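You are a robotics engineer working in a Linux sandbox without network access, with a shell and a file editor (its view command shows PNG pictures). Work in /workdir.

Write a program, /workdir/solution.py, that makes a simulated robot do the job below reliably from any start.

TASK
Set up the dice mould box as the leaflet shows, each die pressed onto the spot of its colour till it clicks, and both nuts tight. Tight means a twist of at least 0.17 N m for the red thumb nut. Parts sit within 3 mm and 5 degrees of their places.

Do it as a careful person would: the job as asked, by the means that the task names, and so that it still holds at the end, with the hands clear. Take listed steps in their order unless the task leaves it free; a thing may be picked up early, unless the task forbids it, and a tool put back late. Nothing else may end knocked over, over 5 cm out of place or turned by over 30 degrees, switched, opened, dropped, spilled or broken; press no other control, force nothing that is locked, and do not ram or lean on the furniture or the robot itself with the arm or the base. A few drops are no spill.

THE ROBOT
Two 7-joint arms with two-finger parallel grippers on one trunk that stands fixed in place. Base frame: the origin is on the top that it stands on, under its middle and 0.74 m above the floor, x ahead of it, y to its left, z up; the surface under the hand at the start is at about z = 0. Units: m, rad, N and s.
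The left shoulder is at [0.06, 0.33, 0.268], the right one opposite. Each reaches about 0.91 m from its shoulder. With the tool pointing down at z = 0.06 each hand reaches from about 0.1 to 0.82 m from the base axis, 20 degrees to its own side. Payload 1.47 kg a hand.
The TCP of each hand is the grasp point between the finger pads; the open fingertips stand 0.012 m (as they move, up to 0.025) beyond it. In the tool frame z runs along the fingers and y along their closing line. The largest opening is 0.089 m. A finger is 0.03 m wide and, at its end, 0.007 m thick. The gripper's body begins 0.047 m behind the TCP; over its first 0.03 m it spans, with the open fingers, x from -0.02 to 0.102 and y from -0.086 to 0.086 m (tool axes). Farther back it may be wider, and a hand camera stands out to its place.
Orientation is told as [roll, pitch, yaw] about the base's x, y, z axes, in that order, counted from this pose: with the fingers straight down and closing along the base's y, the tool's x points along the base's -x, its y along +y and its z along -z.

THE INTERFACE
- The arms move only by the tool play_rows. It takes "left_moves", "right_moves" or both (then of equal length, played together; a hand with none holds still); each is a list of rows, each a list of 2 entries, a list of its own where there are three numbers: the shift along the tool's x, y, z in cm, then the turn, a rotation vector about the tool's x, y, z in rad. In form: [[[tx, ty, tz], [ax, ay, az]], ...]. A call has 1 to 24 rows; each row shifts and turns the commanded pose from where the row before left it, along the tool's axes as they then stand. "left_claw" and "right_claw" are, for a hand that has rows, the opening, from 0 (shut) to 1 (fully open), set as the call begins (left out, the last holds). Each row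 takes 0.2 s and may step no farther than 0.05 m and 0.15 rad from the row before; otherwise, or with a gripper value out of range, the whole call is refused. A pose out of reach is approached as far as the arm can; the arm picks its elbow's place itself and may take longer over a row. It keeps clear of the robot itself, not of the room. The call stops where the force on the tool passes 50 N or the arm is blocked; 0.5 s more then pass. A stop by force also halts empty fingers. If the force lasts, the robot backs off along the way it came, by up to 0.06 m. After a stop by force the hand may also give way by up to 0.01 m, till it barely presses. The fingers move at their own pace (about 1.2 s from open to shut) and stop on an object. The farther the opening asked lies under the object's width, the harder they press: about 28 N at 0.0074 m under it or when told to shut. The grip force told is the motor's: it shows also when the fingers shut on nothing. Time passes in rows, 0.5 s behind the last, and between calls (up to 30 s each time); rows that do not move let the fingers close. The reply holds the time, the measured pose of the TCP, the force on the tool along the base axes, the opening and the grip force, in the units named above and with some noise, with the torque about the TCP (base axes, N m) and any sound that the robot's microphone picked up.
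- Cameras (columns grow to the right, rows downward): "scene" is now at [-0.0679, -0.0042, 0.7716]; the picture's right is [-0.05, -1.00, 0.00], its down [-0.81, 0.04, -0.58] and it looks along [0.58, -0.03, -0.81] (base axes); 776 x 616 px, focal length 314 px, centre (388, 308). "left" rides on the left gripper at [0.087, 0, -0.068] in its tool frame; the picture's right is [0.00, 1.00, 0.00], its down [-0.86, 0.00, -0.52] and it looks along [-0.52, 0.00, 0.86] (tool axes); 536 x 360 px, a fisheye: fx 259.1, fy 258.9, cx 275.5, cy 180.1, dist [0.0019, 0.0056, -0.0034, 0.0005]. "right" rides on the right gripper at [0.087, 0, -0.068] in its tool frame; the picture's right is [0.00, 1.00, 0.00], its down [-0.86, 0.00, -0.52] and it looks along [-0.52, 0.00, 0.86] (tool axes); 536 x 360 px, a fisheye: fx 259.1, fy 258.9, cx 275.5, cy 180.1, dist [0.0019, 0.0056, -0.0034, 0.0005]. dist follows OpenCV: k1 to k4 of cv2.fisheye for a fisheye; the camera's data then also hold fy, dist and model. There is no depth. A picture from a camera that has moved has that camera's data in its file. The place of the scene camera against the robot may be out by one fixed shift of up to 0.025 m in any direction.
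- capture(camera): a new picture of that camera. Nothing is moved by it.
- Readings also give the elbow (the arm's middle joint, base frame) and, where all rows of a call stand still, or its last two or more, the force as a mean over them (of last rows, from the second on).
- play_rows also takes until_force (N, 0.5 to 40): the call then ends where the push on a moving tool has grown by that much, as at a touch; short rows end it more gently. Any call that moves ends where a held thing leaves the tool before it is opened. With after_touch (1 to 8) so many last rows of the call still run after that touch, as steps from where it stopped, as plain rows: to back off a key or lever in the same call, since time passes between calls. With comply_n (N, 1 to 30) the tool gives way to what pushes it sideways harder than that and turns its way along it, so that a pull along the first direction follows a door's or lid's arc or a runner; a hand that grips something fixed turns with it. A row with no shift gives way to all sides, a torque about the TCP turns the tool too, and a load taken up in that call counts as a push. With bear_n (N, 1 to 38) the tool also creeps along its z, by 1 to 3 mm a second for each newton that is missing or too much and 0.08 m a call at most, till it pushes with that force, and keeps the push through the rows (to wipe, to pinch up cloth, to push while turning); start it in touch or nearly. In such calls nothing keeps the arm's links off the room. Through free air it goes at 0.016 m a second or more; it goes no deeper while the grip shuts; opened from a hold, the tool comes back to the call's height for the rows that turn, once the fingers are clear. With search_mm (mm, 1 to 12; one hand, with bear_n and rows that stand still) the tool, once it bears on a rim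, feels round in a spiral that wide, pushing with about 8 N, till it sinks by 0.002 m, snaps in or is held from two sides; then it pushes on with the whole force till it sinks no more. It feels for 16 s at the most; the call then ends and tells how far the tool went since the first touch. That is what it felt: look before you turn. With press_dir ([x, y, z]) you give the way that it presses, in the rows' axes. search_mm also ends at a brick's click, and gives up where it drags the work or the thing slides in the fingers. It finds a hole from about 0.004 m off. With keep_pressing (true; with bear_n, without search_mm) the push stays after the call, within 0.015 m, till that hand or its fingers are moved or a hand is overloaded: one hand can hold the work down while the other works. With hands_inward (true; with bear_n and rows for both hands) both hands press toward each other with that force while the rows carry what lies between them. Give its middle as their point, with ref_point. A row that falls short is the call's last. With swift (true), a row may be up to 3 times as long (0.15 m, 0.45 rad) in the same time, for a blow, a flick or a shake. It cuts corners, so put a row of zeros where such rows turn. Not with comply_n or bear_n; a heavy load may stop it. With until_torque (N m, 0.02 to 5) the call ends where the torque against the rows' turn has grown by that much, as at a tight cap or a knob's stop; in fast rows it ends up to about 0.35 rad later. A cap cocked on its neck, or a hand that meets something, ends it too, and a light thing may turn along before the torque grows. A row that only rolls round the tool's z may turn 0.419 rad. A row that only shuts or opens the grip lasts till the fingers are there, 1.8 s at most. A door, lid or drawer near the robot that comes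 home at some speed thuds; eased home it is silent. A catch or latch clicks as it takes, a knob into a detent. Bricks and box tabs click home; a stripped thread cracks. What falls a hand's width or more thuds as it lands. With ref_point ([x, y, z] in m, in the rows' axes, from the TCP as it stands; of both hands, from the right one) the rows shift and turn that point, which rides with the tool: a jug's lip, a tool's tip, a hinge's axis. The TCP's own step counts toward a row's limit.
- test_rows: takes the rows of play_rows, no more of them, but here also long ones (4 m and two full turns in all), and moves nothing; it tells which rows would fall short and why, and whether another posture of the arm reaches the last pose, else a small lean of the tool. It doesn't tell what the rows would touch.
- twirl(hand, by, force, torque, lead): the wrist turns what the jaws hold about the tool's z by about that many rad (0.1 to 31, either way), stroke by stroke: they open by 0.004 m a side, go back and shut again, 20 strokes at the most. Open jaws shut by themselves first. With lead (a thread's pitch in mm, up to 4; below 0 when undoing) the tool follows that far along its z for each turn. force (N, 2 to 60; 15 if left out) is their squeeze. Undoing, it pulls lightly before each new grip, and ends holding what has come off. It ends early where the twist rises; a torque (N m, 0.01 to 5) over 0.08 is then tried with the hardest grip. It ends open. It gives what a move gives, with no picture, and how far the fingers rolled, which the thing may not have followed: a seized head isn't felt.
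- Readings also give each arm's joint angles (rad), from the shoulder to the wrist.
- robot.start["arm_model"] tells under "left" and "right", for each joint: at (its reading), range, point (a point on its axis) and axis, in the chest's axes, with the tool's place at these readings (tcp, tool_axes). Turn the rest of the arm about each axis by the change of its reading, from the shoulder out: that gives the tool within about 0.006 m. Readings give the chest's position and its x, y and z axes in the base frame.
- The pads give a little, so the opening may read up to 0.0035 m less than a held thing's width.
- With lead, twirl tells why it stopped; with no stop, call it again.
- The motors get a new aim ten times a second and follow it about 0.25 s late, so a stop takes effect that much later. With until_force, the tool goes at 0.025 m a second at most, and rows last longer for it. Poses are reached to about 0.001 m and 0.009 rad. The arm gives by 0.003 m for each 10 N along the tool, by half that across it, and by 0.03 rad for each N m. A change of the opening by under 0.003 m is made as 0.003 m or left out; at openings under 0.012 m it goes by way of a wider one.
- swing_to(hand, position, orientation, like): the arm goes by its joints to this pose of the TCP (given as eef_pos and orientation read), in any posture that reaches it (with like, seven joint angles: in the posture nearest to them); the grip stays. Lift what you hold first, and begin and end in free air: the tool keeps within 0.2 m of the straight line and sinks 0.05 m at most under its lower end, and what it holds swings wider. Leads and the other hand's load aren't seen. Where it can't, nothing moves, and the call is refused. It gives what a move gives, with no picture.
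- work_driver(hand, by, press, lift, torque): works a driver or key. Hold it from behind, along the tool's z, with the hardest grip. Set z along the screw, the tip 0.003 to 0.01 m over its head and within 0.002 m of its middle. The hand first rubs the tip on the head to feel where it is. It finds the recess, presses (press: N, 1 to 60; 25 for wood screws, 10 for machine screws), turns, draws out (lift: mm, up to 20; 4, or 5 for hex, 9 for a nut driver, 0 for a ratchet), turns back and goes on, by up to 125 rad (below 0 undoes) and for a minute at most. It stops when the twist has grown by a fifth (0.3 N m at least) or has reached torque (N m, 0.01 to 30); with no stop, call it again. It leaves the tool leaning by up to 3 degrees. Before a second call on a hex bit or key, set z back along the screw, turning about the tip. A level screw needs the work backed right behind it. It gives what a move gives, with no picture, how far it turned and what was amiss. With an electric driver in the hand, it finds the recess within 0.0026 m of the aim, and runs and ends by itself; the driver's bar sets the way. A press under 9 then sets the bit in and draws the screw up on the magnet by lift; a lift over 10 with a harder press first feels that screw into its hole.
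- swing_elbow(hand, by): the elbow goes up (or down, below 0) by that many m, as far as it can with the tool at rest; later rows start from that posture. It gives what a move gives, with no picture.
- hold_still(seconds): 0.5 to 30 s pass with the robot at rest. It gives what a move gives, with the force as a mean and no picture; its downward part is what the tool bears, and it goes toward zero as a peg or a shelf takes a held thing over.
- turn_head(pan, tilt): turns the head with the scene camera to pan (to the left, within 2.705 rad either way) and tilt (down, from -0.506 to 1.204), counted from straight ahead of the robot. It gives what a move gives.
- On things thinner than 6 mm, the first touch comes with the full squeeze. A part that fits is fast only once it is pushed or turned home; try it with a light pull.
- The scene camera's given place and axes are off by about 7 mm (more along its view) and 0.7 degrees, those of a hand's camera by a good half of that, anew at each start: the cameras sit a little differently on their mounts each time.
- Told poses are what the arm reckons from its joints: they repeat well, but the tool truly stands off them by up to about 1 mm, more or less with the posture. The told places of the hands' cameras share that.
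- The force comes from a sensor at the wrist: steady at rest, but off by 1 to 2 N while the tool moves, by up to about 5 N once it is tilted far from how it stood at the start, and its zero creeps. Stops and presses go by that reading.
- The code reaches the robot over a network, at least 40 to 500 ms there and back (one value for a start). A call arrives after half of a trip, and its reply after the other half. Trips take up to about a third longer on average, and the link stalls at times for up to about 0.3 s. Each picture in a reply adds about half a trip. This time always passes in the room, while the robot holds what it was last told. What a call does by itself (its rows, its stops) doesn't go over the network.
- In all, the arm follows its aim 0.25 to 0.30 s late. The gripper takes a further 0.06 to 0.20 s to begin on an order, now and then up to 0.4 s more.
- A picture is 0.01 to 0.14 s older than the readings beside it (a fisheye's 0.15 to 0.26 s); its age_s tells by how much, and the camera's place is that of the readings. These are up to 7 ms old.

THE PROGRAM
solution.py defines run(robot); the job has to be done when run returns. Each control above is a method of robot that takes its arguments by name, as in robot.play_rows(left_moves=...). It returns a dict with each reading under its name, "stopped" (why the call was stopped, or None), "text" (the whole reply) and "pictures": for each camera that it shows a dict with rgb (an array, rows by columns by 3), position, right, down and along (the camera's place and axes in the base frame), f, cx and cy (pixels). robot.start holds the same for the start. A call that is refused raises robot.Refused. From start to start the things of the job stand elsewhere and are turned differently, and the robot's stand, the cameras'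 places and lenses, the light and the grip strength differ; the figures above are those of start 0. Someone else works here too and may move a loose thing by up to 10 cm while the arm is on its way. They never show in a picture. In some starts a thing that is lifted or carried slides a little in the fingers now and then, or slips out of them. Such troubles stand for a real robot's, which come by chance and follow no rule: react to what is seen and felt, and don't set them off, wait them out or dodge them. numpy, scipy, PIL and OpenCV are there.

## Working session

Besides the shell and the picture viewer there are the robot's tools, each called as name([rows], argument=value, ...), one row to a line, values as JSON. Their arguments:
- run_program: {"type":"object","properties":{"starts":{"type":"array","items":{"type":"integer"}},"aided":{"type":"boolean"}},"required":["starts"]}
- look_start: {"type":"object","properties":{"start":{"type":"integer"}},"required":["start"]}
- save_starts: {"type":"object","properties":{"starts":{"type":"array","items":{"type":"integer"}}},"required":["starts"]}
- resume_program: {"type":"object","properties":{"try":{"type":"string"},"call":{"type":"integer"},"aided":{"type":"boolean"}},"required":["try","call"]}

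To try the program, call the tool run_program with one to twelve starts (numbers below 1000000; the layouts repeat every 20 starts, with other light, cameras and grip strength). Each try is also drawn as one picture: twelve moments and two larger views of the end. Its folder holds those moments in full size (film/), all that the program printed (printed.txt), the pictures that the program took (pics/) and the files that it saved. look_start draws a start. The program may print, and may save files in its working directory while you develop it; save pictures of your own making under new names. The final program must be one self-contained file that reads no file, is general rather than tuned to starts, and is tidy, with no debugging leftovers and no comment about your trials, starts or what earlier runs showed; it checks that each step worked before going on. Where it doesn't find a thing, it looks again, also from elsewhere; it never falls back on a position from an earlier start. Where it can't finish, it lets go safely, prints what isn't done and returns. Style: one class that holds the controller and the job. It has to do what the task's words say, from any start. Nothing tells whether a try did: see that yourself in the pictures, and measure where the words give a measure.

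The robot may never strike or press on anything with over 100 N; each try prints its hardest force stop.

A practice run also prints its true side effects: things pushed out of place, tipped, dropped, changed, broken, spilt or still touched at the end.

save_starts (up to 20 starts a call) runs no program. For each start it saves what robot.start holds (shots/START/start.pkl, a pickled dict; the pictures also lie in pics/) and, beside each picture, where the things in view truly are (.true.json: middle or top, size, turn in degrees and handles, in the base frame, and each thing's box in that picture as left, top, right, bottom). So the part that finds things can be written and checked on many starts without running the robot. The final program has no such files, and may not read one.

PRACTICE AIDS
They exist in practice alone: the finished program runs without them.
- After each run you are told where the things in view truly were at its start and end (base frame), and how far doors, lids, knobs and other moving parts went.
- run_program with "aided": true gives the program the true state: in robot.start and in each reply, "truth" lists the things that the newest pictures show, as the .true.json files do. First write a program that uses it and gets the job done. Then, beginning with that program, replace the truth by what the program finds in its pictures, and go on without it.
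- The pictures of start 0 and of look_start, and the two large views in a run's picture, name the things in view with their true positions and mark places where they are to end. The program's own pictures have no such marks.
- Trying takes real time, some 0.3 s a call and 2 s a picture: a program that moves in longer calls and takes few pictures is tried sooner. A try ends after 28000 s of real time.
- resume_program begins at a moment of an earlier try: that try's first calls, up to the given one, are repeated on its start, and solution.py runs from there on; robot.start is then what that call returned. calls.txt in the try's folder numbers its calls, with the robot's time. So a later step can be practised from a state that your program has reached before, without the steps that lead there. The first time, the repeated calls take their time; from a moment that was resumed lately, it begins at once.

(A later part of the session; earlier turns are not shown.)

View /workdir/runs/018_start11/film.png

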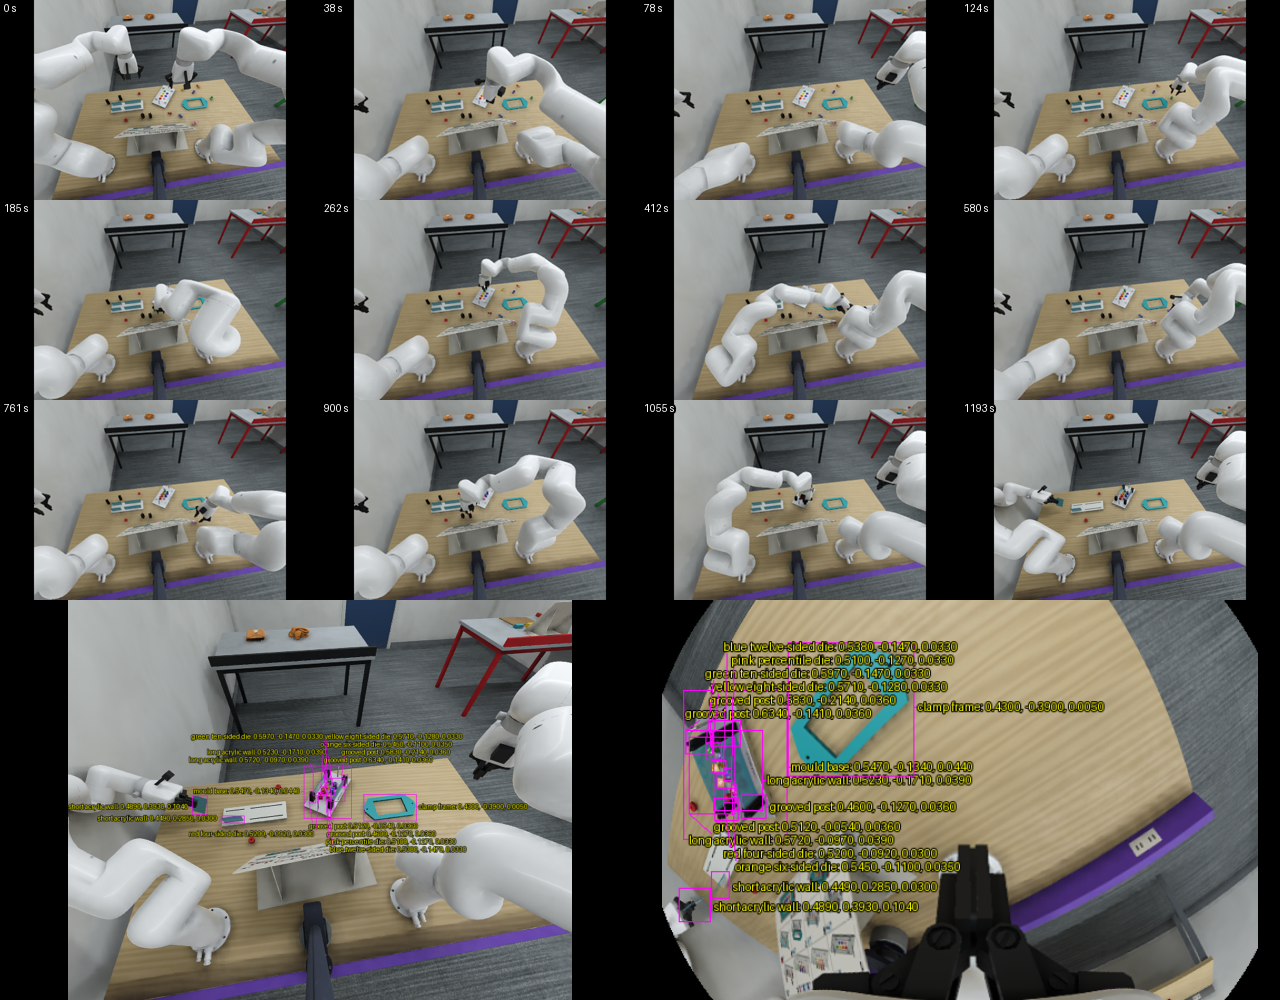

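```bash
cd /workdir/dev; wc -l *.py; cat mk.sh; cat geo.py vis.py parts.py
```

```text
  254 ctl.py
   84 dbg.py
  120 geo.py
  422 job.py
  165 parts.py
  254 see.py
  219 vis.py
 1518 total
#!/bin/sh
# usage: mk.sh [debug files...]
cd /workdir/dev; cat geo.py vis.py parts.py ctl.py see.py job.py "$@" > /workdir/solution.py; python -m py_compile /workdir/solution.py && wc -l /workdir/solution.py
"""Sets up the dice mould box: seven dice, four posts, four walls, the clamp frame and two nuts.

Everything is found with the hand cameras, which are first calibrated on the base's coloured spots.
Parts that lie on their side are stood up by passing them from one hand to the other.
"""
import itertools
from types import SimpleNamespace as Bag

import cv2
import numpy as np
from scipy.spatial import ConvexHull
from scipy.spatial.transform import Rotation

MM = 1e-3
AHEAD, LEFT, UP = np.eye(3)
DOWN = np.diag([-1.0, 1.0, -1.0])
HANDS = ("left", "right")
OTHER = {"left": "right", "right": "left"}
SIDE = {"left": 1, "right": -1}
FULL_OPEN = 0.089
WRIST = 0.247
MAST = np.array([-0.025, 0, 0])
JOINT_GIVE, TOOL_GIVE = 1.05e-3, 0.16e-3
MOST_SETBACKS = 30


# ---------------------------------------------------------------------- geometry

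def turn(vec):
    """Rotation matrix of a rotation vector."""
    return cv2.Rodrigues(np.array(vec, float))[0]


def turn_vec(rot):
    return Rotation.from_matrix(rot).as_rotvec()


def pose(pos=(0, 0, 0), rot=None):
    out = np.eye(4)
    out[:3, 3] = pos
    if rot is not None:
        out[:3, :3] = rot
    return out


def flat_pose(x, y, yaw, z=0.0):
    return pose((x, y, z), turn(UP * yaw))


def tool_down(pos, yaw):
    return pose(pos, turn(UP * yaw) @ DOWN)


def raised(at, by):
    return pose(UP * by) @ at


def backed(tool, by):
    return tool @ pose(-UP * by)


def turned_about(point, rot):
    return pose(point - rot @ point, rot)


def inv(at):
    return pose(-at[:3, :3].T @ at[:3, 3], at[:3, :3].T)


def carry(at, points):
    return np.asarray(points, float) @ at[:3, :3].T + at[:3, 3]


def apart(a, b):
    """Distance and angle between two poses."""
    return norm(a[:3, 3] - b[:3, 3]), norm(turn_vec(a[:3, :3].T @ b[:3, :3]))


def wrap(angle):
    return (angle + np.pi) % (2 * np.pi) - np.pi


def heading(vec):
    return np.arctan2(vec[1], vec[0])


def norm(vec):
    return np.linalg.norm(vec, axis=-1)


def unit(vec):
    return vec / max(norm(vec), 1e-9)


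def eased(count):
    share = np.arange(1, count + 1) / count
    return 0.5 * share + 0.5 * share ** 2 * (3 - 2 * share)


def ring(radius, z, count=24, phase=0.0):
    a = phase + 2 * np.pi * np.arange(count) / count
    return np.c_[radius * np.cos(a), radius * np.sin(a), np.full(count, z)]


def grid(xs, ys, zs):
    return np.array(list(itertools.product(xs, ys, zs)), float)


def box(x0, x1, y0, y1, z0, z1):
    return grid((x0, x1), (y0, y1), (z0, z1))


def box_gap(boxes, points):
    """Least distance from some boxes to some points, up to 0.04 m; below zero inside a box."""
    low, high = boxes[:, 0::2], boxes[:, 1::2]
    points = points[((points > low.min(0) - 0.04) & (points < high.max(0) + 0.04)).all(1)][:, None]
    out = np.maximum(low - points, points - high)
    return (norm(out.clip(0)) + out.max(-1).clip(None, 0)).min(initial=0.04)


# ---------------------------------------------------------------------- pictures

# Hue range in degrees of each colour, and the saturation or else the chroma that it has at least.
COLOURS = {
    "red": (-12, 10, 0.52, 0.3), "orange": (11, 30, 0.6, 0.36), "yellow": (36, 62, 0.6, 0.38),
    "green": (85, 158, 0.33, 0.2), "teal": (163, 205, 0.26, 0.16), "blue": (207, 243, 0.33, 0.2),
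    "purple": (247, 295, 0.22, 0.2), "pink": (-50, -5, 0.2, 0.2), "table": (28, 56, 0.21, 1.0),
}
WOOD = np.array([1.12, 1.0, 0.75])
CELL = 5 * MM
MAP_X, MAP_Y = np.arange(-0.15, 0.95, CELL), np.arange(-0.8, 0.85, CELL)


def project(cam, points):
    q = (np.asarray(points, float) - cam.pose[:3, 3]) @ cam.pose[:3, :3]
    r = np.maximum(np.hypot(q[..., 0], q[..., 1]), 1e-9)
    angle = np.arctan2(r, q[..., 2])
    scale = angle * np.polyval(np.r_[cam.dist[::-1], 1], np.minimum(angle * angle, 2)) / r
    return q[..., :2] * scale[..., None] * cam.focal + cam.centre


def sample(image, pixels):
    pixels = np.atleast_2d(pixels).astype(np.float32)
    if pixels.ndim == 2:
        return sample(image, pixels[None])[0]
    return cv2.remap(image, pixels[..., 0], pixels[..., 1], cv2.INTER_LINEAR)


def colour_mask(cam, colour):
    """Pixels of a colour (1.0 or 0.0), worked out once a picture."""
    if colour not in cam.masks:
        hue, sat, val = np.moveaxis(cam.hsv, -1, 0)
        if colour == "black":
            mask = val < 0.21
        elif colour == "white":
            mask = (sat < 0.17) & (val > 0.3)
        elif colour == "glass":
            red, green, blue = np.moveaxis(cv2.blur(cam.rgb, (3, 3)), -1, 0)
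            mask = (green > 1.05 * red) & (blue > 0.95 * red) & (blue < 1.35 * green) & (val > 0.17)
        else:
            low, high, least, chroma = COLOURS[colour]
            mask = ((hue - low) % 360 <= high - low) & ((sat > least) | (sat * val > chroma)) & (val > 0.1)
            if colour == "pink":
                mask &= (sat < 0.62) | (hue < 345)
            elif colour == "table":
                mask &= sat < 0.52
        cam.masks[colour] = mask.astype(np.float32)
    return cam.masks[colour]


def paint(image, pixels, patches):
    for patch in patches:
        cv2.fillConvexPoly(image, cv2.convexHull(np.round(pixels[patch] * 8).astype(np.int32)), 1.0, shift=3)
    return image


def hiding(cam, things, margin=2):
    """The picture with some (shape, pose) pairs blanked out."""
    hidden = np.zeros_like(cam.clear)
    for shape, at in things:
        paint(hidden, project(cam, carry(at, shape.cloud)), shape.patches)
    hidden = cv2.dilate(hidden, np.ones((2 * margin + 1,) * 2, np.uint8))
    return Bag(**{**vars(cam), "clear": cam.clear * (1 - hidden)})


def slide(cam, shape, at, reach):
    """Slides a silhouette to where it covers its colour best; gives the score and the shift in space."""
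    points = carry(at, shape.cloud)
    pixels = project(cam, points)
    corner = np.floor(pixels.min(0)) - 5
    size = (np.ceil(pixels.max(0)) + 6 - corner).astype(int)
    inside = paint(np.zeros(size[::-1], np.float32), pixels - corner, shape.patches)
    band = cv2.dilate(inside, np.ones((7, 7), np.uint8)) - inside
    template = inside / max(inside.sum(), 1) - band / max(band.sum(), 1)
    move = np.float32([[1, 0, reach - corner[0]], [0, 1, reach - corner[1]]])
    window = cv2.warpAffine((colour_mask(cam, shape.colour) - 0.5) * cam.clear, move, size + 2 * reach)
    _, score, _, best = cv2.minMaxLoc(cv2.matchTemplate(window, template, cv2.TM_CCORR))
    probe = project(cam, points.mean(0) + [[0, 0, 0], [MM, 0, 0], [0, MM, 0]])
    return score, np.r_[np.linalg.lstsq((probe[1:] - probe[0]).T, np.array(best) - reach)[0] * MM, 0]


def outline(cam, points, shape):
    """Samples on the silhouette of a union of convex pieces, as (from, to, share) on its edges."""
    view = points - cam.pose[:3, 3]
    axis = unit(view.mean(0))
    side = unit(np.cross(cam.pose[:3, 1], axis))
    flat = view @ np.c_[side, np.cross(axis, side)] / np.maximum(view @ axis, 0.01)[:, None] * cam.focal[0]
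    hulls = [p[cv2.convexHull(flat[p].astype(np.float32), returnPoints=False)[:, 0]] for p in shape.pieces]
    found = []
    for k, hull in enumerate(hulls):
        after = np.roll(hull, -1)
        ends = np.r_[0, np.cumsum(norm(flat[after] - flat[hull]))]
        spacing = max(shape.spacing, ends[-1] / 600)
        along = np.arange(spacing / 2, ends[-1], spacing)
        edge = np.searchsorted(ends, along, side="right") - 1
        share = (along - ends[edge]) / np.diff(ends)[edge]
        a, b = hull[edge], after[edge]
        step = flat[b] - flat[a]
        at = flat[a] + share[:, None] * step + 1.5 * np.c_[step[:, 1], -step[:, 0]] / norm(step)[:, None]
        free = np.ones(len(at), bool)
        for other in hulls[:k] + hulls[k + 1:]:
            e = flat[np.roll(other, -1)] - flat[other]
            d = at[:, None] - flat[other]
            free &= ~(e[:, 0] * d[..., 1] - e[:, 1] * d[..., 0] > 0).all(1)
        found.append(np.c_[a, b, share][free])
    found = np.vstack(found)
    return found[:, 0].astype(int), found[:, 1].astype(int), found[:, 2:]


def find_edges(cam, mask, at, normal, reach):
    """How far along each normal the picture steps from the part to its background."""
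    t = np.arange(-reach - 3, reach + 3.01, 0.5)
    line = at[:, None] + t[:, None] * normal[:, None]
    total = np.cumsum(sample(mask, line), 1)
    drop = (2 * total[:, 6:-6] - total[:, 1:-11] - total[:, 11:-1]) / 5
    best = np.argmax(drop - 0.25 * abs(t[6:-6]) / reach, 1)
    rows = np.arange(len(at))
    rgb = sample(cam.rgb, line)[rows[:, None], best[:, None] + np.arange(2, 12)]
    inner, outer = rgb[:, :2].mean(1), rgb[:, -2:].mean(1)
    gap = inner - outer
    blend = np.einsum("ijk,ik->ij", rgb[:, 2:-2] - outer[:, None], gap) / (norm(gap)[:, None] ** 2 + 1e-6)
    return t[best + 4] - 0.25 + 0.5 * blend.clip(0, 1).sum(1), (drop[rows, best] > 0.55) & (norm(gap) > 0.06)


def match(cam, shape, at, reach):
    """Pairs a shape's silhouette with edges of the picture."""
    a, b, share = outline(cam, carry(at, shape.points), shape)
    along = shape.points[b] - shape.points[a]
    place = shape.points[a] + share * along
    pixels = project(cam, carry(at, place))
    step = project(cam, carry(at, place + 1e-3 * along)) - pixels
    normal = np.c_[step[:, 1], -step[:, 0]] / np.maximum(norm(step), 1e-12)[:, None]
    offset, good = find_edges(cam, colour_mask(cam, shape.colour), pixels, normal, reach)
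    visible = sample(cam.clear, pixels) > 0.99
    good &= visible
    return Bag(place=place[good], normal=normal[good], edge=(pixels + offset[:, None] * normal)[good],
               visible=int(visible.sum()), count=len(place))


def misfit(cam, at, pairs):
    return np.sum((project(cam, carry(at, pairs.place)) - pairs.edge) * pairs.normal, 1)


def settle(residual, x, spread, scale, rounds=2):
    """Robust least squares with a Gaussian prior about zero."""
    for _ in range(rounds):
        r = residual(x)
        jac = np.array([(residual(x + 1e-6 * e) - r) / 1e-6 for e in np.eye(len(x))]).T
        weight = 1 / (1 + (r / scale) ** 2) ** 2 / scale ** 2
        normal = jac.T @ (jac * weight[:, None]) + np.diag(spread ** -2.0)
        x = x - np.linalg.solve(normal, jac.T @ (weight * r) + x / spread ** 2)
    return x


def fit(cams, shapes, guess, spread, axes=None, reaches=(6, 3, 2)):
    """Fits a pose to silhouettes. spread: how far it may shift along (mm) and turn about (rad) the axes.

    The score is the share of the visible outline that agrees with the pictures."""
    axes = guess if axes is None else axes
    spread = np.maximum(np.array(spread, float) * [MM, MM, MM, 1, 1, 1], 1e-6)
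    views = list(itertools.product(cams, shapes))

    def place(x):
        return axes @ pose(x[:3], turn(x[3:])) @ inv(axes) @ guess

    def residual(x):
        at = place(x)
        return np.concatenate([misfit(cam, at, p) for (cam, _), p in zip(views, pairs)])

    x = np.zeros(6)
    for reach in reaches:
        pairs = [match(cam, shape, place(x), reach) for cam, shape in views]
        x = settle(residual, x, spread, reach / 3)
    visible, count = sum(p.visible for p in pairs), sum(p.count for p in pairs)
    agree = np.exp(-(residual(x) / 0.9) ** 2).sum()
    return Bag(x=x, pose=place(x), pairs=pairs, agree=agree, seen=visible / max(count, 1),
               score=agree / max(visible, 0.35 * count, 1))


def evidence(cams, colour, z):
    """Map of how surely the level z is filled by a colour, by the vote of all pictures that show it."""
    yes, against, votes = 0, 0, 0
    for cam in cams:
        if z not in cam.levels:
            points = np.stack(np.broadcast_arrays(MAP_X[:, None], MAP_Y, z), -1)
            cam.levels[z] = project(cam, points).astype(np.float32), norm(points - cam.pose[:3, 3]).astype(np.float32)
        pixels, distance = cam.levels[z]
        mask = colour_mask(cam, colour)
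        layers = np.dstack([mask, (1 - mask) * (0.4 + 0.6 * colour_mask(cam, "table"))]) * cam.clear[..., None]
        hit, miss = np.moveaxis(sample(layers, pixels), -1, 0)
        yes, against, votes = yes + hit / distance ** 3, against + miss / distance ** 3, votes + hit
    return yes / (yes + against + 1e-3) * np.minimum(votes / 1.6, 1) ** 2


def find_pattern(level, probes, yaws, count=1):
    """Best places on the table for probes (colour, weight, points); level(colour, z) gives the maps."""
    pad = 70
    best, best_yaw = np.full((len(MAP_X), len(MAP_Y)), -9.0), np.zeros((len(MAP_X), len(MAP_Y)))
    layers = [(colour, round(z / 0.006) * 0.006) for colour, _, points in probes for z in points[:, 2]]
    maps = {layer: np.pad(level(*layer), pad) for layer in set(layers)}
    weights = [weight / len(points) for _, weight, points in probes for _ in points]
    points = np.vstack([points for _, _, points in probes])
    for yaw in yaws:
        cells = np.round(points @ turn(UP * yaw).T / CELL).astype(int)[:, :2] + pad
        total = np.zeros(best.shape, np.float32)
        for layer, weight, (i, j) in zip(layers, weights, cells):
            total += weight * maps[layer][i:i + len(MAP_X), j:j + len(MAP_Y)]
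        best_yaw[total > best] = yaw
        best = np.maximum(best, total)
    found = []
    for _ in range(count):
        i, j = np.unravel_index(best.argmax(), best.shape)
        found.append(Bag(score=best[i, j], pose=flat_pose(MAP_X[i], MAP_Y[j], best_yaw[i, j])))
        ends = carry(found[-1].pose, np.outer((-0.7, 0.7), AHEAD) * points[:, 0].max())
        ends = np.round((ends[:, :2] - [MAP_X[0], MAP_Y[0]]) / CELL).astype(int)[:, ::-1].tolist()
        cv2.line(best, *ends, -9, 7)
    return found


# ---------------------------------------------------------------------- the parts (sizes in mm)

def solid(colour, *pieces, step=5, spacing=2):
    """A shape made of convex pieces given by their corners, with a cloud of points on its skin.

    step: the cloud's mesh. spacing: how many pixels apart its outline is probed in a picture."""
    skins, hulls = [], [ConvexHull(piece, qhull_options="QJ") for piece in pieces]
    for piece, hull in zip(pieces, hulls):
        skin = []
        for a, b, c in piece[hull.simplices]:
            n = int(2 * max(norm(a - b), norm(b - c), norm(c - a)) / step) + 1
            shares = np.argwhere(np.add.outer(np.arange(n + 1), np.arange(n + 1)) <= n) / n
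            skin.append(a + shares @ [b - a, c - a])
        skin = np.vstack(skin)
        skin = skin[np.argsort(-norm((skin - piece.mean(0)) / (np.ptp(piece, axis=0) + 0.1)))]
        skins.append(skin[np.unique(np.round(skin / step), axis=0, return_index=True)[1]])
    skins = [np.vstack(pair) for pair in zip(pieces, skins)]

    def ranges(groups):
        ends = np.cumsum([0] + [len(group) for group in groups])
        return [np.arange(a, b) for a, b in zip(ends[:-1], ends[1:])]

    return Bag(colour=colour, points=np.vstack(pieces) * MM, pieces=ranges(pieces), spacing=spacing,
               cloud=np.vstack(skins) * MM, patches=ranges(skins), faces=[hull.equations for hull in hulls])


def finger_tip(opening):
    """How far the fingertips stand beyond the TCP."""
    return 25.4 * MM - 13.4 * MM * (opening / FULL_OPEN) ** 3


def gripper_boxes(opening):
    """The hand as boxes (x0, x1, y0, y1, z0, z1) in the tool's axes; the first four are the fingers."""
    half, tip = opening / 2 / MM, finger_tip(opening) / MM
    sides = [(-16, 16, half, half + 7, tip - 42, tip), (-8.5, 8.5, half, half + 12.5, tip - 42, tip - 11),
             (-17, 17, half, half + 20, tip - 54, tip - 40), (-17, 17, 0, max(half + 29, 50), -60, tip - 54)]
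    sides = [b for x0, x1, y0, y1, *z in sides for b in ((x0, x1, y0, y1, *z), (x0, x1, -y1, -y0, *z))]
    body = [(-24, 24, -56, 56, -62, -44), (-39, 39, -56, 56, -150, -58), (30, 113, -17, 17, -115, -64),
            (-61, -30, -15, 15, -136, -82), (-48, 48, -48, 48, -290, -150)]
    return np.array(sides + body) * MM


def resting(shape, rot, period, look=None, spread=(5, 5, 0.3, 0, 0, 0.3), floor=0.0):
    """A way of lying on the table: its pose over the origin, the outline to look for and how firm it is."""
    points = shape.points @ rot.T
    middle = (points.min(0) + points.max(0)) / 2
    return Bag(pose=pose([-middle[0], -middle[1], floor - points[:, 2].min()], rot), look=look or shape, spread=spread,
               yaws=np.arange(0, period, min(0.26, CELL / norm(shape.points[:, :2]).max())))


def make_part(shape, spins, ends, width, tips, turns, rests, pinches, entry, offsets=((0, 0),)):
    """spins, ends: its symmetries. width, tips, turns, offsets: its grips from above when upright.

    pinches: (point, closing line, width, extra cost) for other poses. entry: how deep it goes into its seat."""
    middle = (shape.points.min(0) + shape.points.max(0)) / 2 * UP
    flips = [np.eye(4), turned_about(middle, turn(AHEAD * np.pi))][:ends]
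    grips = [tool_down([x * MM, y * MM, tips * MM + finger_tip(width * MM)], np.radians(yaw))
             for x, y in offsets for yaw in turns]
    return Bag(shape=shape, middle=middle, flips=flips, spins=[flat_pose(0, 0, 2 * np.pi * k / spins) for k in range(spins)],
               width=width * MM, grips=grips, rests=rests, entry=entry * MM,
               pinches=[(np.array(p) * MM, across, w * MM, cost) for p, across, w, cost in pinches])


def make_die(colour, fold, height, rings, pinch, width):
    """A die on its foot. rings: (radius, share of the height, phase in degrees) of the head's corners."""
    head = [ring(r, 14.5 + share * height, fold, np.radians(phase)) for r, share, phase in rings]
    head = np.vstack(head + [[[0, 0, 14.5], [0, 0, 14.5 + height]]])
    shape = solid(colour, head, np.vstack([ring(8.7, 0), ring(8.7, 9), ring(2.9, 14, 8)]),
                  np.vstack([ring(2.9, 14, 8), ring(2.9, 17.5, 8)]))
    rests = []
    for roll in np.arange(6) * np.pi / 3 / fold:
        corners = head[head[:, 2] > 15] @ turn(UP * roll).T
        rim = 9 if (corners[:, 0] < 8.7).all() else 0
        pitch = np.pi / 2 - np.arctan2(corners[:, 0] - 8.7, corners[:, 2] - rim).max()
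        rests.append(resting(shape, turn(LEFT * pitch) @ turn(UP * roll), 2 * np.pi, spread=(5, 5, 0.4, 0.15, 0.03, 0.3)))
    rests = [rests, [resting(shape, np.eye(3), 2 * np.pi / fold)]]
    flat_top = rings[-1][1] == 1
    if flat_top:
        rests.append([resting(shape, turn(AHEAD * np.pi), 2 * np.pi / fold)])
    waist = 14.5 + (height if flat_top else height / 2)
    turns = pinch + 90 + np.arange(0, 360, 180 / fold if fold % 2 else 360 / fold)
    pinches = [((0, 0, -1), None, 17.6, 0), ((0, 0, 9), None, 19, 7), ((0, 0, waist + 4), None, 21, 7)]
    return make_part(shape, 24, 1, width, waist - 7.5, turns, rests, pinches, 5)


def make_wall(length):
    half = length / 2
    shape = solid("glass", box(-half, half, -2, 2, 0, 50))
    top = solid("glass", box(-half, half, -2, 2, 9, 50))
    rests = [[resting(shape, np.eye(3), np.pi, top, (5, 5, 1, 0, 0, 0.1), 5 * MM)],
             [resting(shape, turn(AHEAD * np.pi / 2), np.pi)]]
    pinches = [((x, 0, 25), UP, 50, 0) for x in (-39, 39)] + [((0, 0, 25), UP, 50, 7), ((0, 0, 25), LEFT, 4, 7)]
    return make_part(shape, 2, 2, 4, 35, (0, 180), rests, pinches, 50)


def make_post():
    shape = solid("black", box(-9.9, 9.9, -9.9, 9.9, 0, 56.6))
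    rests = [[resting(shape, np.eye(3), np.pi / 2)], [resting(shape, turn(LEFT * np.pi / 2), np.pi)]]
    pinches = [((0, 0, z), across, 20.2, cost) for across in (AHEAD, LEFT)
               for z, cost in ((2, 0.3), (14, 0), (42.6, 0), (54.6, 0.3), (28.3, 7))]
    return make_part(shape, 4, 2, 20.2, 38, (0, 90, 180, 270), rests, pinches, 7)


def make_frame():
    ends = [np.vstack([box(s * 67, s * 86, -56, 56, 0, 10), box(s * 86, s * 116, -11, 11, 0, 10)]) for s in (1, -1)]
    shape = solid("teal", box(-86, 86, 37.5, 56, 0, 10), box(-86, 86, -56, -37.5, 0, 10), *ends, step=8)
    bars = [(0, 46.75), (0, -46.75)]
    return make_part(shape, 2, 2, 18.2, 1.5, (0, 180), [[resting(shape, np.eye(3), np.pi)]],
                     [((x, y, 5), across, w, 3) for x, y in bars for across, w in ((LEFT, 18.2), (UP, 10))], 24, bars)


def make_nut():
    shape = solid("red", np.vstack([ring(12.6, 0), ring(12.6, 12.5)]))
    rests = [[resting(shape, np.eye(3), 0.1)], [resting(shape, turn(LEFT * np.pi / 2), np.pi)]]
    return make_part(shape, 12, 2, 25.2, 2.5, range(0, 360, 30), rests, [((0, 0, 6.25), None, 25.2, 0)], 8)


TEN_SIDED = (5, 23.0, [(11.4, 0.447, 0), (11.4, 0.553, 36)], 18, 21.7)
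PARTS = {
    "frame": make_frame(), "long wall": make_wall(138), "short wall": make_wall(78),
    "post": make_post(), "nut": make_nut(),
    "red": make_die("red", 3, 16.7, [(11.6, 1, 0)], 0, 17.3),
    "orange": make_die("orange", 3, 27.4, [(12.85, 1 / 3, 0), (12.85, 2 / 3, 60)], 30, 22.6),
    "yellow": make_die("yellow", 4, 24.0, [(11.9, 0.5, 0)], 45, 17.0),
    "green": make_die("green", *TEN_SIDED),
    "pink": make_die("pink", *TEN_SIDED),
    "blue": make_die("blue", 3, 23.0, [(7.66, 0.127, 0), (10.83, 1 / 3, 37.8), (10.83, 1 / 3, -37.8),
                                       (10.83, 2 / 3, 22.2), (10.83, 2 / 3, 97.8), (7.66, 0.873, 60)], 30, 21.5),
    "purple": make_die("purple", 5, 25.0, [(11.0, 0.276, 0), (11.0, 0.724, 36)], 18, 21.3),
}

# The mould base, in its own axes from the middle of its underside.
BASE_TOP = 14.1
SPOTS = {"green": (48, 18), "yellow": (16, 18), "orange": (-16, 18), "red": (-48, 18),
         "purple": (34, -16), "blue": (0, -16), "pink": (-34, -16)}
SPOT_SHAPES = {colour: solid(colour, ring(13, BASE_TOP, 32) + [x, y, 0]) for colour, (x, y) in SPOTS.items()}
PLATE = solid("white", box(-119.4, 119.4, -64.4, 64.4, 0.6, BASE_TOP - 0.2), step=8, spacing=10)
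RODS = solid("white", *[box(x - 3, x + 3, -3, 3, BASE_TOP, 88) for x in (-104, 104)])
RACK = solid("white", box(-135, 135, -45, 45, 0, 14), step=8)
THREAD_PITCH = 1.0
THREAD_LENGTH = 6.0
NUT_TORQUE = 0.23

# The leaflet on its stand, from the middle of its lower edge, facing along x.
SHEET = np.array([[-0.5, 0, 0.866], [0, 1, 0]])
LEAFLET = solid("white", *[np.vstack([box(a, a + 99, b, b + 105, 0, 0)[::2, :2] @ SHEET + [d, 0, 0] for d in (0, -4)])
                           for a in (0, 99, 198) for b in (-210, -105, 0, 105)], step=12)
STAND = solid("white", np.vstack([box(-200, 0, -210, 210, 0, 1), box(-150, -148, -210, 210, 256, 257)]), step=20)

# The leaflet's steps; each seat is (part, x, y, z, yaw in degrees) on the base.
STEPS = [
    [(colour, *SPOTS[colour], BASE_TOP, 0) for colour in ("green", "yellow", "orange", "red")],
    [(colour, *SPOTS[colour], BASE_TOP, 0) for colour in ("purple", "blue", "pink")],
    [("post", x, y, 7.3, 0) for x in (75, -75) for y in (45, -45)],
    [("long wall", 0, y, 14, 0) for y in (45, -45)],
    [("short wall", x, 0, 14, 90) for x in (75, -75)],
    [("frame", 0, 0, 64, 0)],
    [("nut", x, 0, 80, 0) for x in (104, -104)],
]

# Where each hand looks at the table from: distance and bearing from its shoulder, height and tilt.
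STATIONS = [(0.42, 18, 0.32, 20), (0.5, -15, 0.32, 0), (0.44, -30, 0.32, 20), (0.3, -45, 0.33, 0), (0.32, 40, 0.33, 0)]
MORE_STATIONS = [(0.55, 12, 0.32, -10), (0.6, -20, 0.32, -15), (0.5, -42, 0.32, -10), (0.3, -10, 0.34, -15), (0.25, 35, 0.34, -15)]
```

```bash
cd /workdir/dev; cat ctl.py
```

```text
class MouldBoxJob:
    """The controller and the job. A step that goes wrong raises RuntimeError and is tried again."""

    def __init__(self, robot):
        self.robot, self.now = robot, robot.start
        self.arms = {hand: self.describe_arm(hand) for hand in HANDS}
        self.steps = [[Bag(kind=kind, pose=flat_pose(x * MM, y * MM, np.radians(yaw), z * MM), filled=None, doubtful=False)
                       for kind, x, y, z, yaw in step] for step in STEPS]
        self.seats = [seat for step in self.steps for seat in step]
        self.base = self.leaflet = self.rack = self.free_table = None
        self.loose, self.misses, self.postures, self.clicks, self.tight = [], [], {}, 0, False

    def describe_arm(self, hand):
        model = {k: np.array(v, float) for k, v in self.now["arm_model"][hand].items()}
        chest = pose(self.now["chest position"], np.array(self.now["chest axes"]).T)
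        return Bag(zero=model["at"], limits=model["range"], points=carry(chest, model["point"]),
                   axes=model["axis"] @ chest[:3, :3].T, tool=chest @ pose(model["tcp"], model["tool_axes"].T),
                   aim=self.tool(hand), opening=FULL_OPEN, load=None, eye=np.zeros(7), gain=None)

    # ------------------------------------------------------------------ readings

    def tool(self, hand):
        rot = Rotation.from_euler("xyz", self.now[hand + "_orientation"]).as_matrix() @ DOWN
        return pose(self.now[hand + "_eef_pos"], rot)

    def joints(self, hand):
        return np.array(self.now[hand + "_joint angles"])

    def width(self, hand):
        return self.now[hand + "_grip_width"]

    def force(self, hand):
        return np.array(self.now.get(hand + "_mean force", self.now[hand + "_wrist_force"]))

    # ------------------------------------------------------------------ kinematics

    def forward(self, hand, q):
        """Tool pose at these joint angles, with each joint's point and axis."""
        arm = self.arms[hand]
        rot, shift, points, axes = np.eye(3), np.zeros(3), [], []
        for point, axis, angle in zip(arm.points, arm.axes, q - arm.zero):
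            points.append(rot @ point + shift)
            axes.append(rot @ axis)
            rot = rot @ turn(axis * angle)
            shift = points[-1] - rot @ point
        return pose(shift, rot) @ arm.tool, np.array(points), np.array(axes)

    def posture(self, hand, target):
        """Joint angles, elbow up, that reach a tool pose with the forearm clear of the leaflet; else None."""
        key = hand, (np.round(target, 4) + 0.0).tobytes()
        if key not in self.postures:
            self.postures[key] = self.solve(hand, target)
        q, forearm = self.postures[key]
        if q is not None and self.leaflet is not None:
            local = np.c_[carry(inv(self.leaflet), forearm) / MM, np.ones(len(forearm))]
            if (local @ STAND.faces[0].T).max(1).min() < 60:
                return None
        return q

    def solve(self, hand, target):
        """Joint angles for a tool pose, with room to spare at each joint, and points along the forearm."""
        arm = self.arms[hand]
        wrist = target[:3, 3] - WRIST * target[:3, 2] - arm.points[0]
        if not 0.1 < norm(wrist) < 0.73:
            return None, None
        q = np.array([heading(wrist) * np.sign(arm.axes[0, 2]), 0.2, 0, 1.7, 0, 1.3, 0])
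        tool, _, axes = self.forward(hand, q)
        twist = tool[:3, :3].T @ target[:3, :3]
        q[6] = np.arctan2(twist[1, 0] - twist[0, 1], twist[0, 0] + twist[1, 1]) * np.sign(axes[6] @ tool[:3, 2])
        free = [0, 1, 3, 4, 5, 6]
        for _ in range(25):
            tool, points, axes = self.forward(hand, q)
            error = np.r_[target[:3, 3] - tool[:3, 3], 0.3 * cv2.Rodrigues(target[:3, :3] @ tool[:3, :3].T)[0][:, 0]]
            if norm(error) < 3e-4:
                q[6] = wrap(q[6])
                inside = (q > arm.limits[:, 0] + 0.12).all() and (q < arm.limits[:, 1] - 0.12).all()
                forearm = np.linspace(points[3], points[5], 8)
                clear = all(norm(forearm[:, :2] - foot[:2]).min() > room
                            for foot, room in ((self.arms[OTHER[hand]].points[0], 0.2), (MAST, 0.11)))
                return q if inside and clear and q[3] > 0.5 and q[5] > 0.15 else None, forearm
            jac = np.c_[np.cross(axes, tool[:3, 3] - points), 0.3 * axes][free].T
            step = jac.T @ np.linalg.solve(jac @ jac.T + 1e-4 * np.eye(6), error)
            q[free] += step / max(1, abs(step).max() / 0.5)
        return None, None

    # ------------------------------------------------------------------ clearance

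    def seated(self, but=None):
        """The parts on the base, as (shape, pose) pairs."""
        return [(PARTS[seat.kind].shape, self.base @ seat.filled) for seat in self.seats
                if seat.filled is not None and seat is not but]

    def obstacles(self, but=None):
        """Points on all that a hand must not touch, but for one loose part or seat."""
        things = [(PARTS[thing.kind].shape, thing.pose) for thing in self.loose if thing is not but]
        if self.base is not None:
            things += [(PLATE, self.base), (RODS, self.base)] + self.seated(but)
        if self.leaflet is not None:
            things += [(LEAFLET, self.leaflet @ pose([8 * MM, 0, 5 * MM])), (STAND, self.leaflet)]
        if self.rack is not None:
            things.append((RACK, self.rack))
        columns = [(arm.points[0] * [1, 1, 0], 0.07, 0.34) for arm in self.arms.values()] + [(MAST, 0.06, 0.7)]
        return np.vstack([carry(at, shape.cloud) for shape, at in things]
                         + [foot + ring(radius, z) for foot, radius, top in columns for z in np.arange(0, top, 0.02)])

    @staticmethod
    def hand_cloud(opening):
        return np.vstack([grid(*[np.linspace(a, b, int((b - a) / (0.005 if k < 6 else 0.016)) + 2) for a, b in limits.reshape(3, 2)])
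                          for k, limits in enumerate(gripper_boxes(opening))])

    @staticmethod
    def clearance(tool, opening, points, load=None):
        """Room between a hand, with what it carries, and some points or the table."""
        boxes = gripper_boxes(opening)
        if load is not None:
            held = carry(load.hold, PARTS[load.kind].shape.points)
            boxes = np.vstack([boxes, np.c_[held.min(0), held.max(0)].ravel()])
        lowest = tool[2, 3] + np.minimum(boxes[4:, 0::2] * tool[2, :3], boxes[4:, 1::2] * tool[2, :3]).sum(1).min()
        return min(box_gap(boxes, carry(inv(tool), points)), lowest)

    def strain(self, hand, tool, opening, points, room=5 * MM, load=None):
        """How awkward it is for a hand to come to a pose along its fingers; infinite if it cannot."""
        q = self.posture(hand, tool)
        if q is None or self.posture(hand, backed(tool, 0.06)) is None:
            return np.inf
        gap = self.clearance(tool, opening, points, load)
        return (0.2 * abs(q[6]) + 3 * max(abs(q[6]) - 2.4, 0) + 4 * max(0.8 - q[3], 0)
                + 30 * max(0.18 - backed(tool, WRIST)[2, 3], 0) + 1.5 * max(1 - gap / room, 0) + 2 * max(-gap / MM, 0))

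    # ------------------------------------------------------------------ motion

    def call(self, control, **arguments):
        """Works one of the robot's controls and takes its readings; gives the reason if it stopped early."""
        try:
            self.now = getattr(self.robot, control)(**arguments)
        except self.robot.Refused as refusal:
            raise RuntimeError(f"{control} was refused: {refusal}") from None
        self.clicks += any(sound in str(self.now.get("heard")) for sound in ("snap", "click"))
        stop = self.now["stopped"] or ""
        for hand, arm in self.arms.items():
            if "left the tool" in stop and hand + " hand" in stop:
                arm.load = None
        return stop

    def play(self, hand, poses, opening=None, expect="as was asked", **options):
        """Plays one row for each pose; tells whether they ended early, for a reason with the words expected."""
        arm = self.arms[hand]
        if opening is not None:
            arm.opening = opening
            options[hand + "_claw"] = float(np.clip(opening / FULL_OPEN, 0, 1))
        while poses:
            rows, aim = [], arm.aim
            for target in poses[:24]:
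                step, aim = inv(aim) @ target, target
                rows.append([(step[:3, 3] * 100).tolist(), turn_vec(step[:3, :3]).tolist()])
            stop = self.call("play_rows", **{hand + "_moves": rows}, **options)
            shift, angle = apart(self.tool(hand), aim)
            astray = (shift > 2.5 * MM or angle > 0.03) and norm(self.force(hand)) < 3
            arm.aim = self.tool(hand) if stop or astray else aim
            if stop and ("left the tool" in stop or expect not in stop):
                raise RuntimeError(stop)
            if stop:
                return True
            if astray and shift > 0.02:
                raise RuntimeError("the arm falls short of its way")
            poses = (self.line(arm.aim, poses[24]) if astray and poses[24:] else poses[24:25]) + poses[25:]
        return False

    @staticmethod
    def line(start, end, step=0.035):
        """Poses along the straight way, eased at both ends."""
        rot, shift = turn_vec(start[:3, :3].T @ end[:3, :3]), end[:3, 3] - start[:3, 3]
        count = int(np.ceil(1.25 * max(norm(shift) / step, norm(rot) / 0.13, 1e-3)))
        return [pose(start[:3, 3] + s * shift, start[:3, :3] @ turn(s * rot)) for s in eased(count)]

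    def move(self, hand, target, step=0.035, **options):
        return self.play(hand, self.line(self.arms[hand].aim, target, step), **options)

    def lift(self, hand, by, step=0.035, **options):
        return self.move(hand, raised(self.arms[hand].aim, by), step, **options)

    def grip(self, hand, opening):
        self.play(hand, [self.arms[hand].aim], opening)

    def trim(self, hand, target):
        """Nudges the aim till the measured pose is at the target."""
        for within in (0.4 * MM, 0.6 * MM, 0.9 * MM):
            tool, aim = self.tool(hand), self.arms[hand].aim
            off, rot = target[:3, 3] - tool[:3, 3], turn_vec(target[:3, :3] @ tool[:3, :3].T)
            if norm(off * [1, 1, 0.4]) < within and norm(rot) < 0.01:
                break
            self.move(hand, pose(aim[:3, 3] + 0.6 * off, turn(0.6 * rot) @ aim[:3, :3]))

    def swing(self, hand, target):
        """Goes by the joints to a pose in free air, into the usual posture."""
        orientation = Rotation.from_matrix(target[:3, :3] @ DOWN).as_euler("xyz")
        stop = self.call("swing_to", hand=hand, position=target[:3, 3].tolist(),
                         orientation=orientation.tolist(), like=self.posture(hand, target).tolist())
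        self.arms[hand].aim = self.tool(hand) if stop else target
        if stop:
            raise RuntimeError(stop)

    def sweep(self, hand, start, end, q0, q1, bulge, step):
        """Poses along a bowed line, turned the way that the joints go from q0 to q1."""
        ends = [turn_vec(self.forward(hand, q)[0][:3, :3].T @ at[:3, :3]) for q, at in ((q0, start), (q1, end))]

        def at(s):
            rot = self.forward(hand, q0 + s * (q1 - q0))[0][:3, :3] @ turn((1 - s) * ends[0] + s * ends[1])
            return pose(start[:3, 3] + s * (end[:3, 3] - start[:3, 3]) + 4 * s * (1 - s) * bulge, rot)

        probe = [at(s) for s in np.linspace(0, 1, 9)]
        rate = 8 * np.max([apart(a, b) for a, b in zip(probe, probe[1:])], 0)
        return [at(s) for s in eased(int(np.ceil(1.25 * max(rate[0] / step, rate[1] / 0.14, 1e-3))))]

    def travel(self, hand, target, opening=None):
        """Goes to a pose by the lowest way that clears everything."""
        arm, other = self.arms[hand], OTHER[hand]
        start, q0, q1 = arm.aim, self.posture(hand, arm.aim), self.posture(hand, target)
        if q1 is None:
            raise RuntimeError("a pose is out of reach")
        if q0 is None or abs(q0[6] - self.joints(hand)[6]) > 2.5:
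            q0 = self.joints(hand)
        points = np.vstack([self.obstacles(), carry(self.tool(other), self.hand_cloud(self.width(other)))])
        wide = max(self.width(hand), opening or 0)
        across = unit(np.cross(UP, target[:3, 3] - start[:3, 3]))
        heights = (0.07, 0.1, 0.12, 0.14, 0.17, 0.2, 0.25, 0.33, 0.38)
        ways = sorted(itertools.product(heights, (0, 0.06, -0.06, 0.13, -0.13, 0.22, -0.22)), key=lambda w: w[0] + 0.6 * abs(w[1]))
        best = (-np.inf, None)
        for height, bulge in ways:
            a, b = (raised(at, max(height - at[2, 3], 0)) for at in (start, target))
            path = self.sweep(hand, a, b, q0, q1, bulge * across, 0.04 if arm.load else 0.047)
            gap = min(self.clearance(at, wide, points, arm.load) for at in [a] + path)
            if gap > best[0] and all(self.posture(hand, at) is not None for at in path[1:-1:2]):
                best = (gap, self.line(start, a)[:None if a[2, 3] > start[2, 3] else 0] + path
                        + self.line(b, target)[:None if b[2, 3] > target[2, 3] else 0])
                if gap > 14 * MM:
                    break
        if best[0] < 2 * MM:
            raise RuntimeError("no clear way to go")
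        self.play(hand, best[1], opening)

    def station(self, hand, radius, outward, z, tilt=0.0):
        """A tool pose by its distance and bearing from the shoulder; tilt leans the camera's view outward."""
        shoulder = flat_pose(*self.arms[hand].points[0, :2], SIDE[hand] * np.radians(outward))
        return shoulder @ pose([radius, 0, z], turn(-LEFT * np.radians(tilt))) @ tool_down([0, 0, 0], np.pi)

    def park(self, hand):
        """Takes a hand out of the other's way and sets its elbow right."""
        target = self.station(hand, 0.32, 40, 0.34)
        if apart(self.arms[hand].aim, target)[0] > 0.01:
            self.travel(hand, target)
        if abs(self.joints(hand) - self.posture(hand, target)).max() > 0.45:
            self.swing(hand, target)
```

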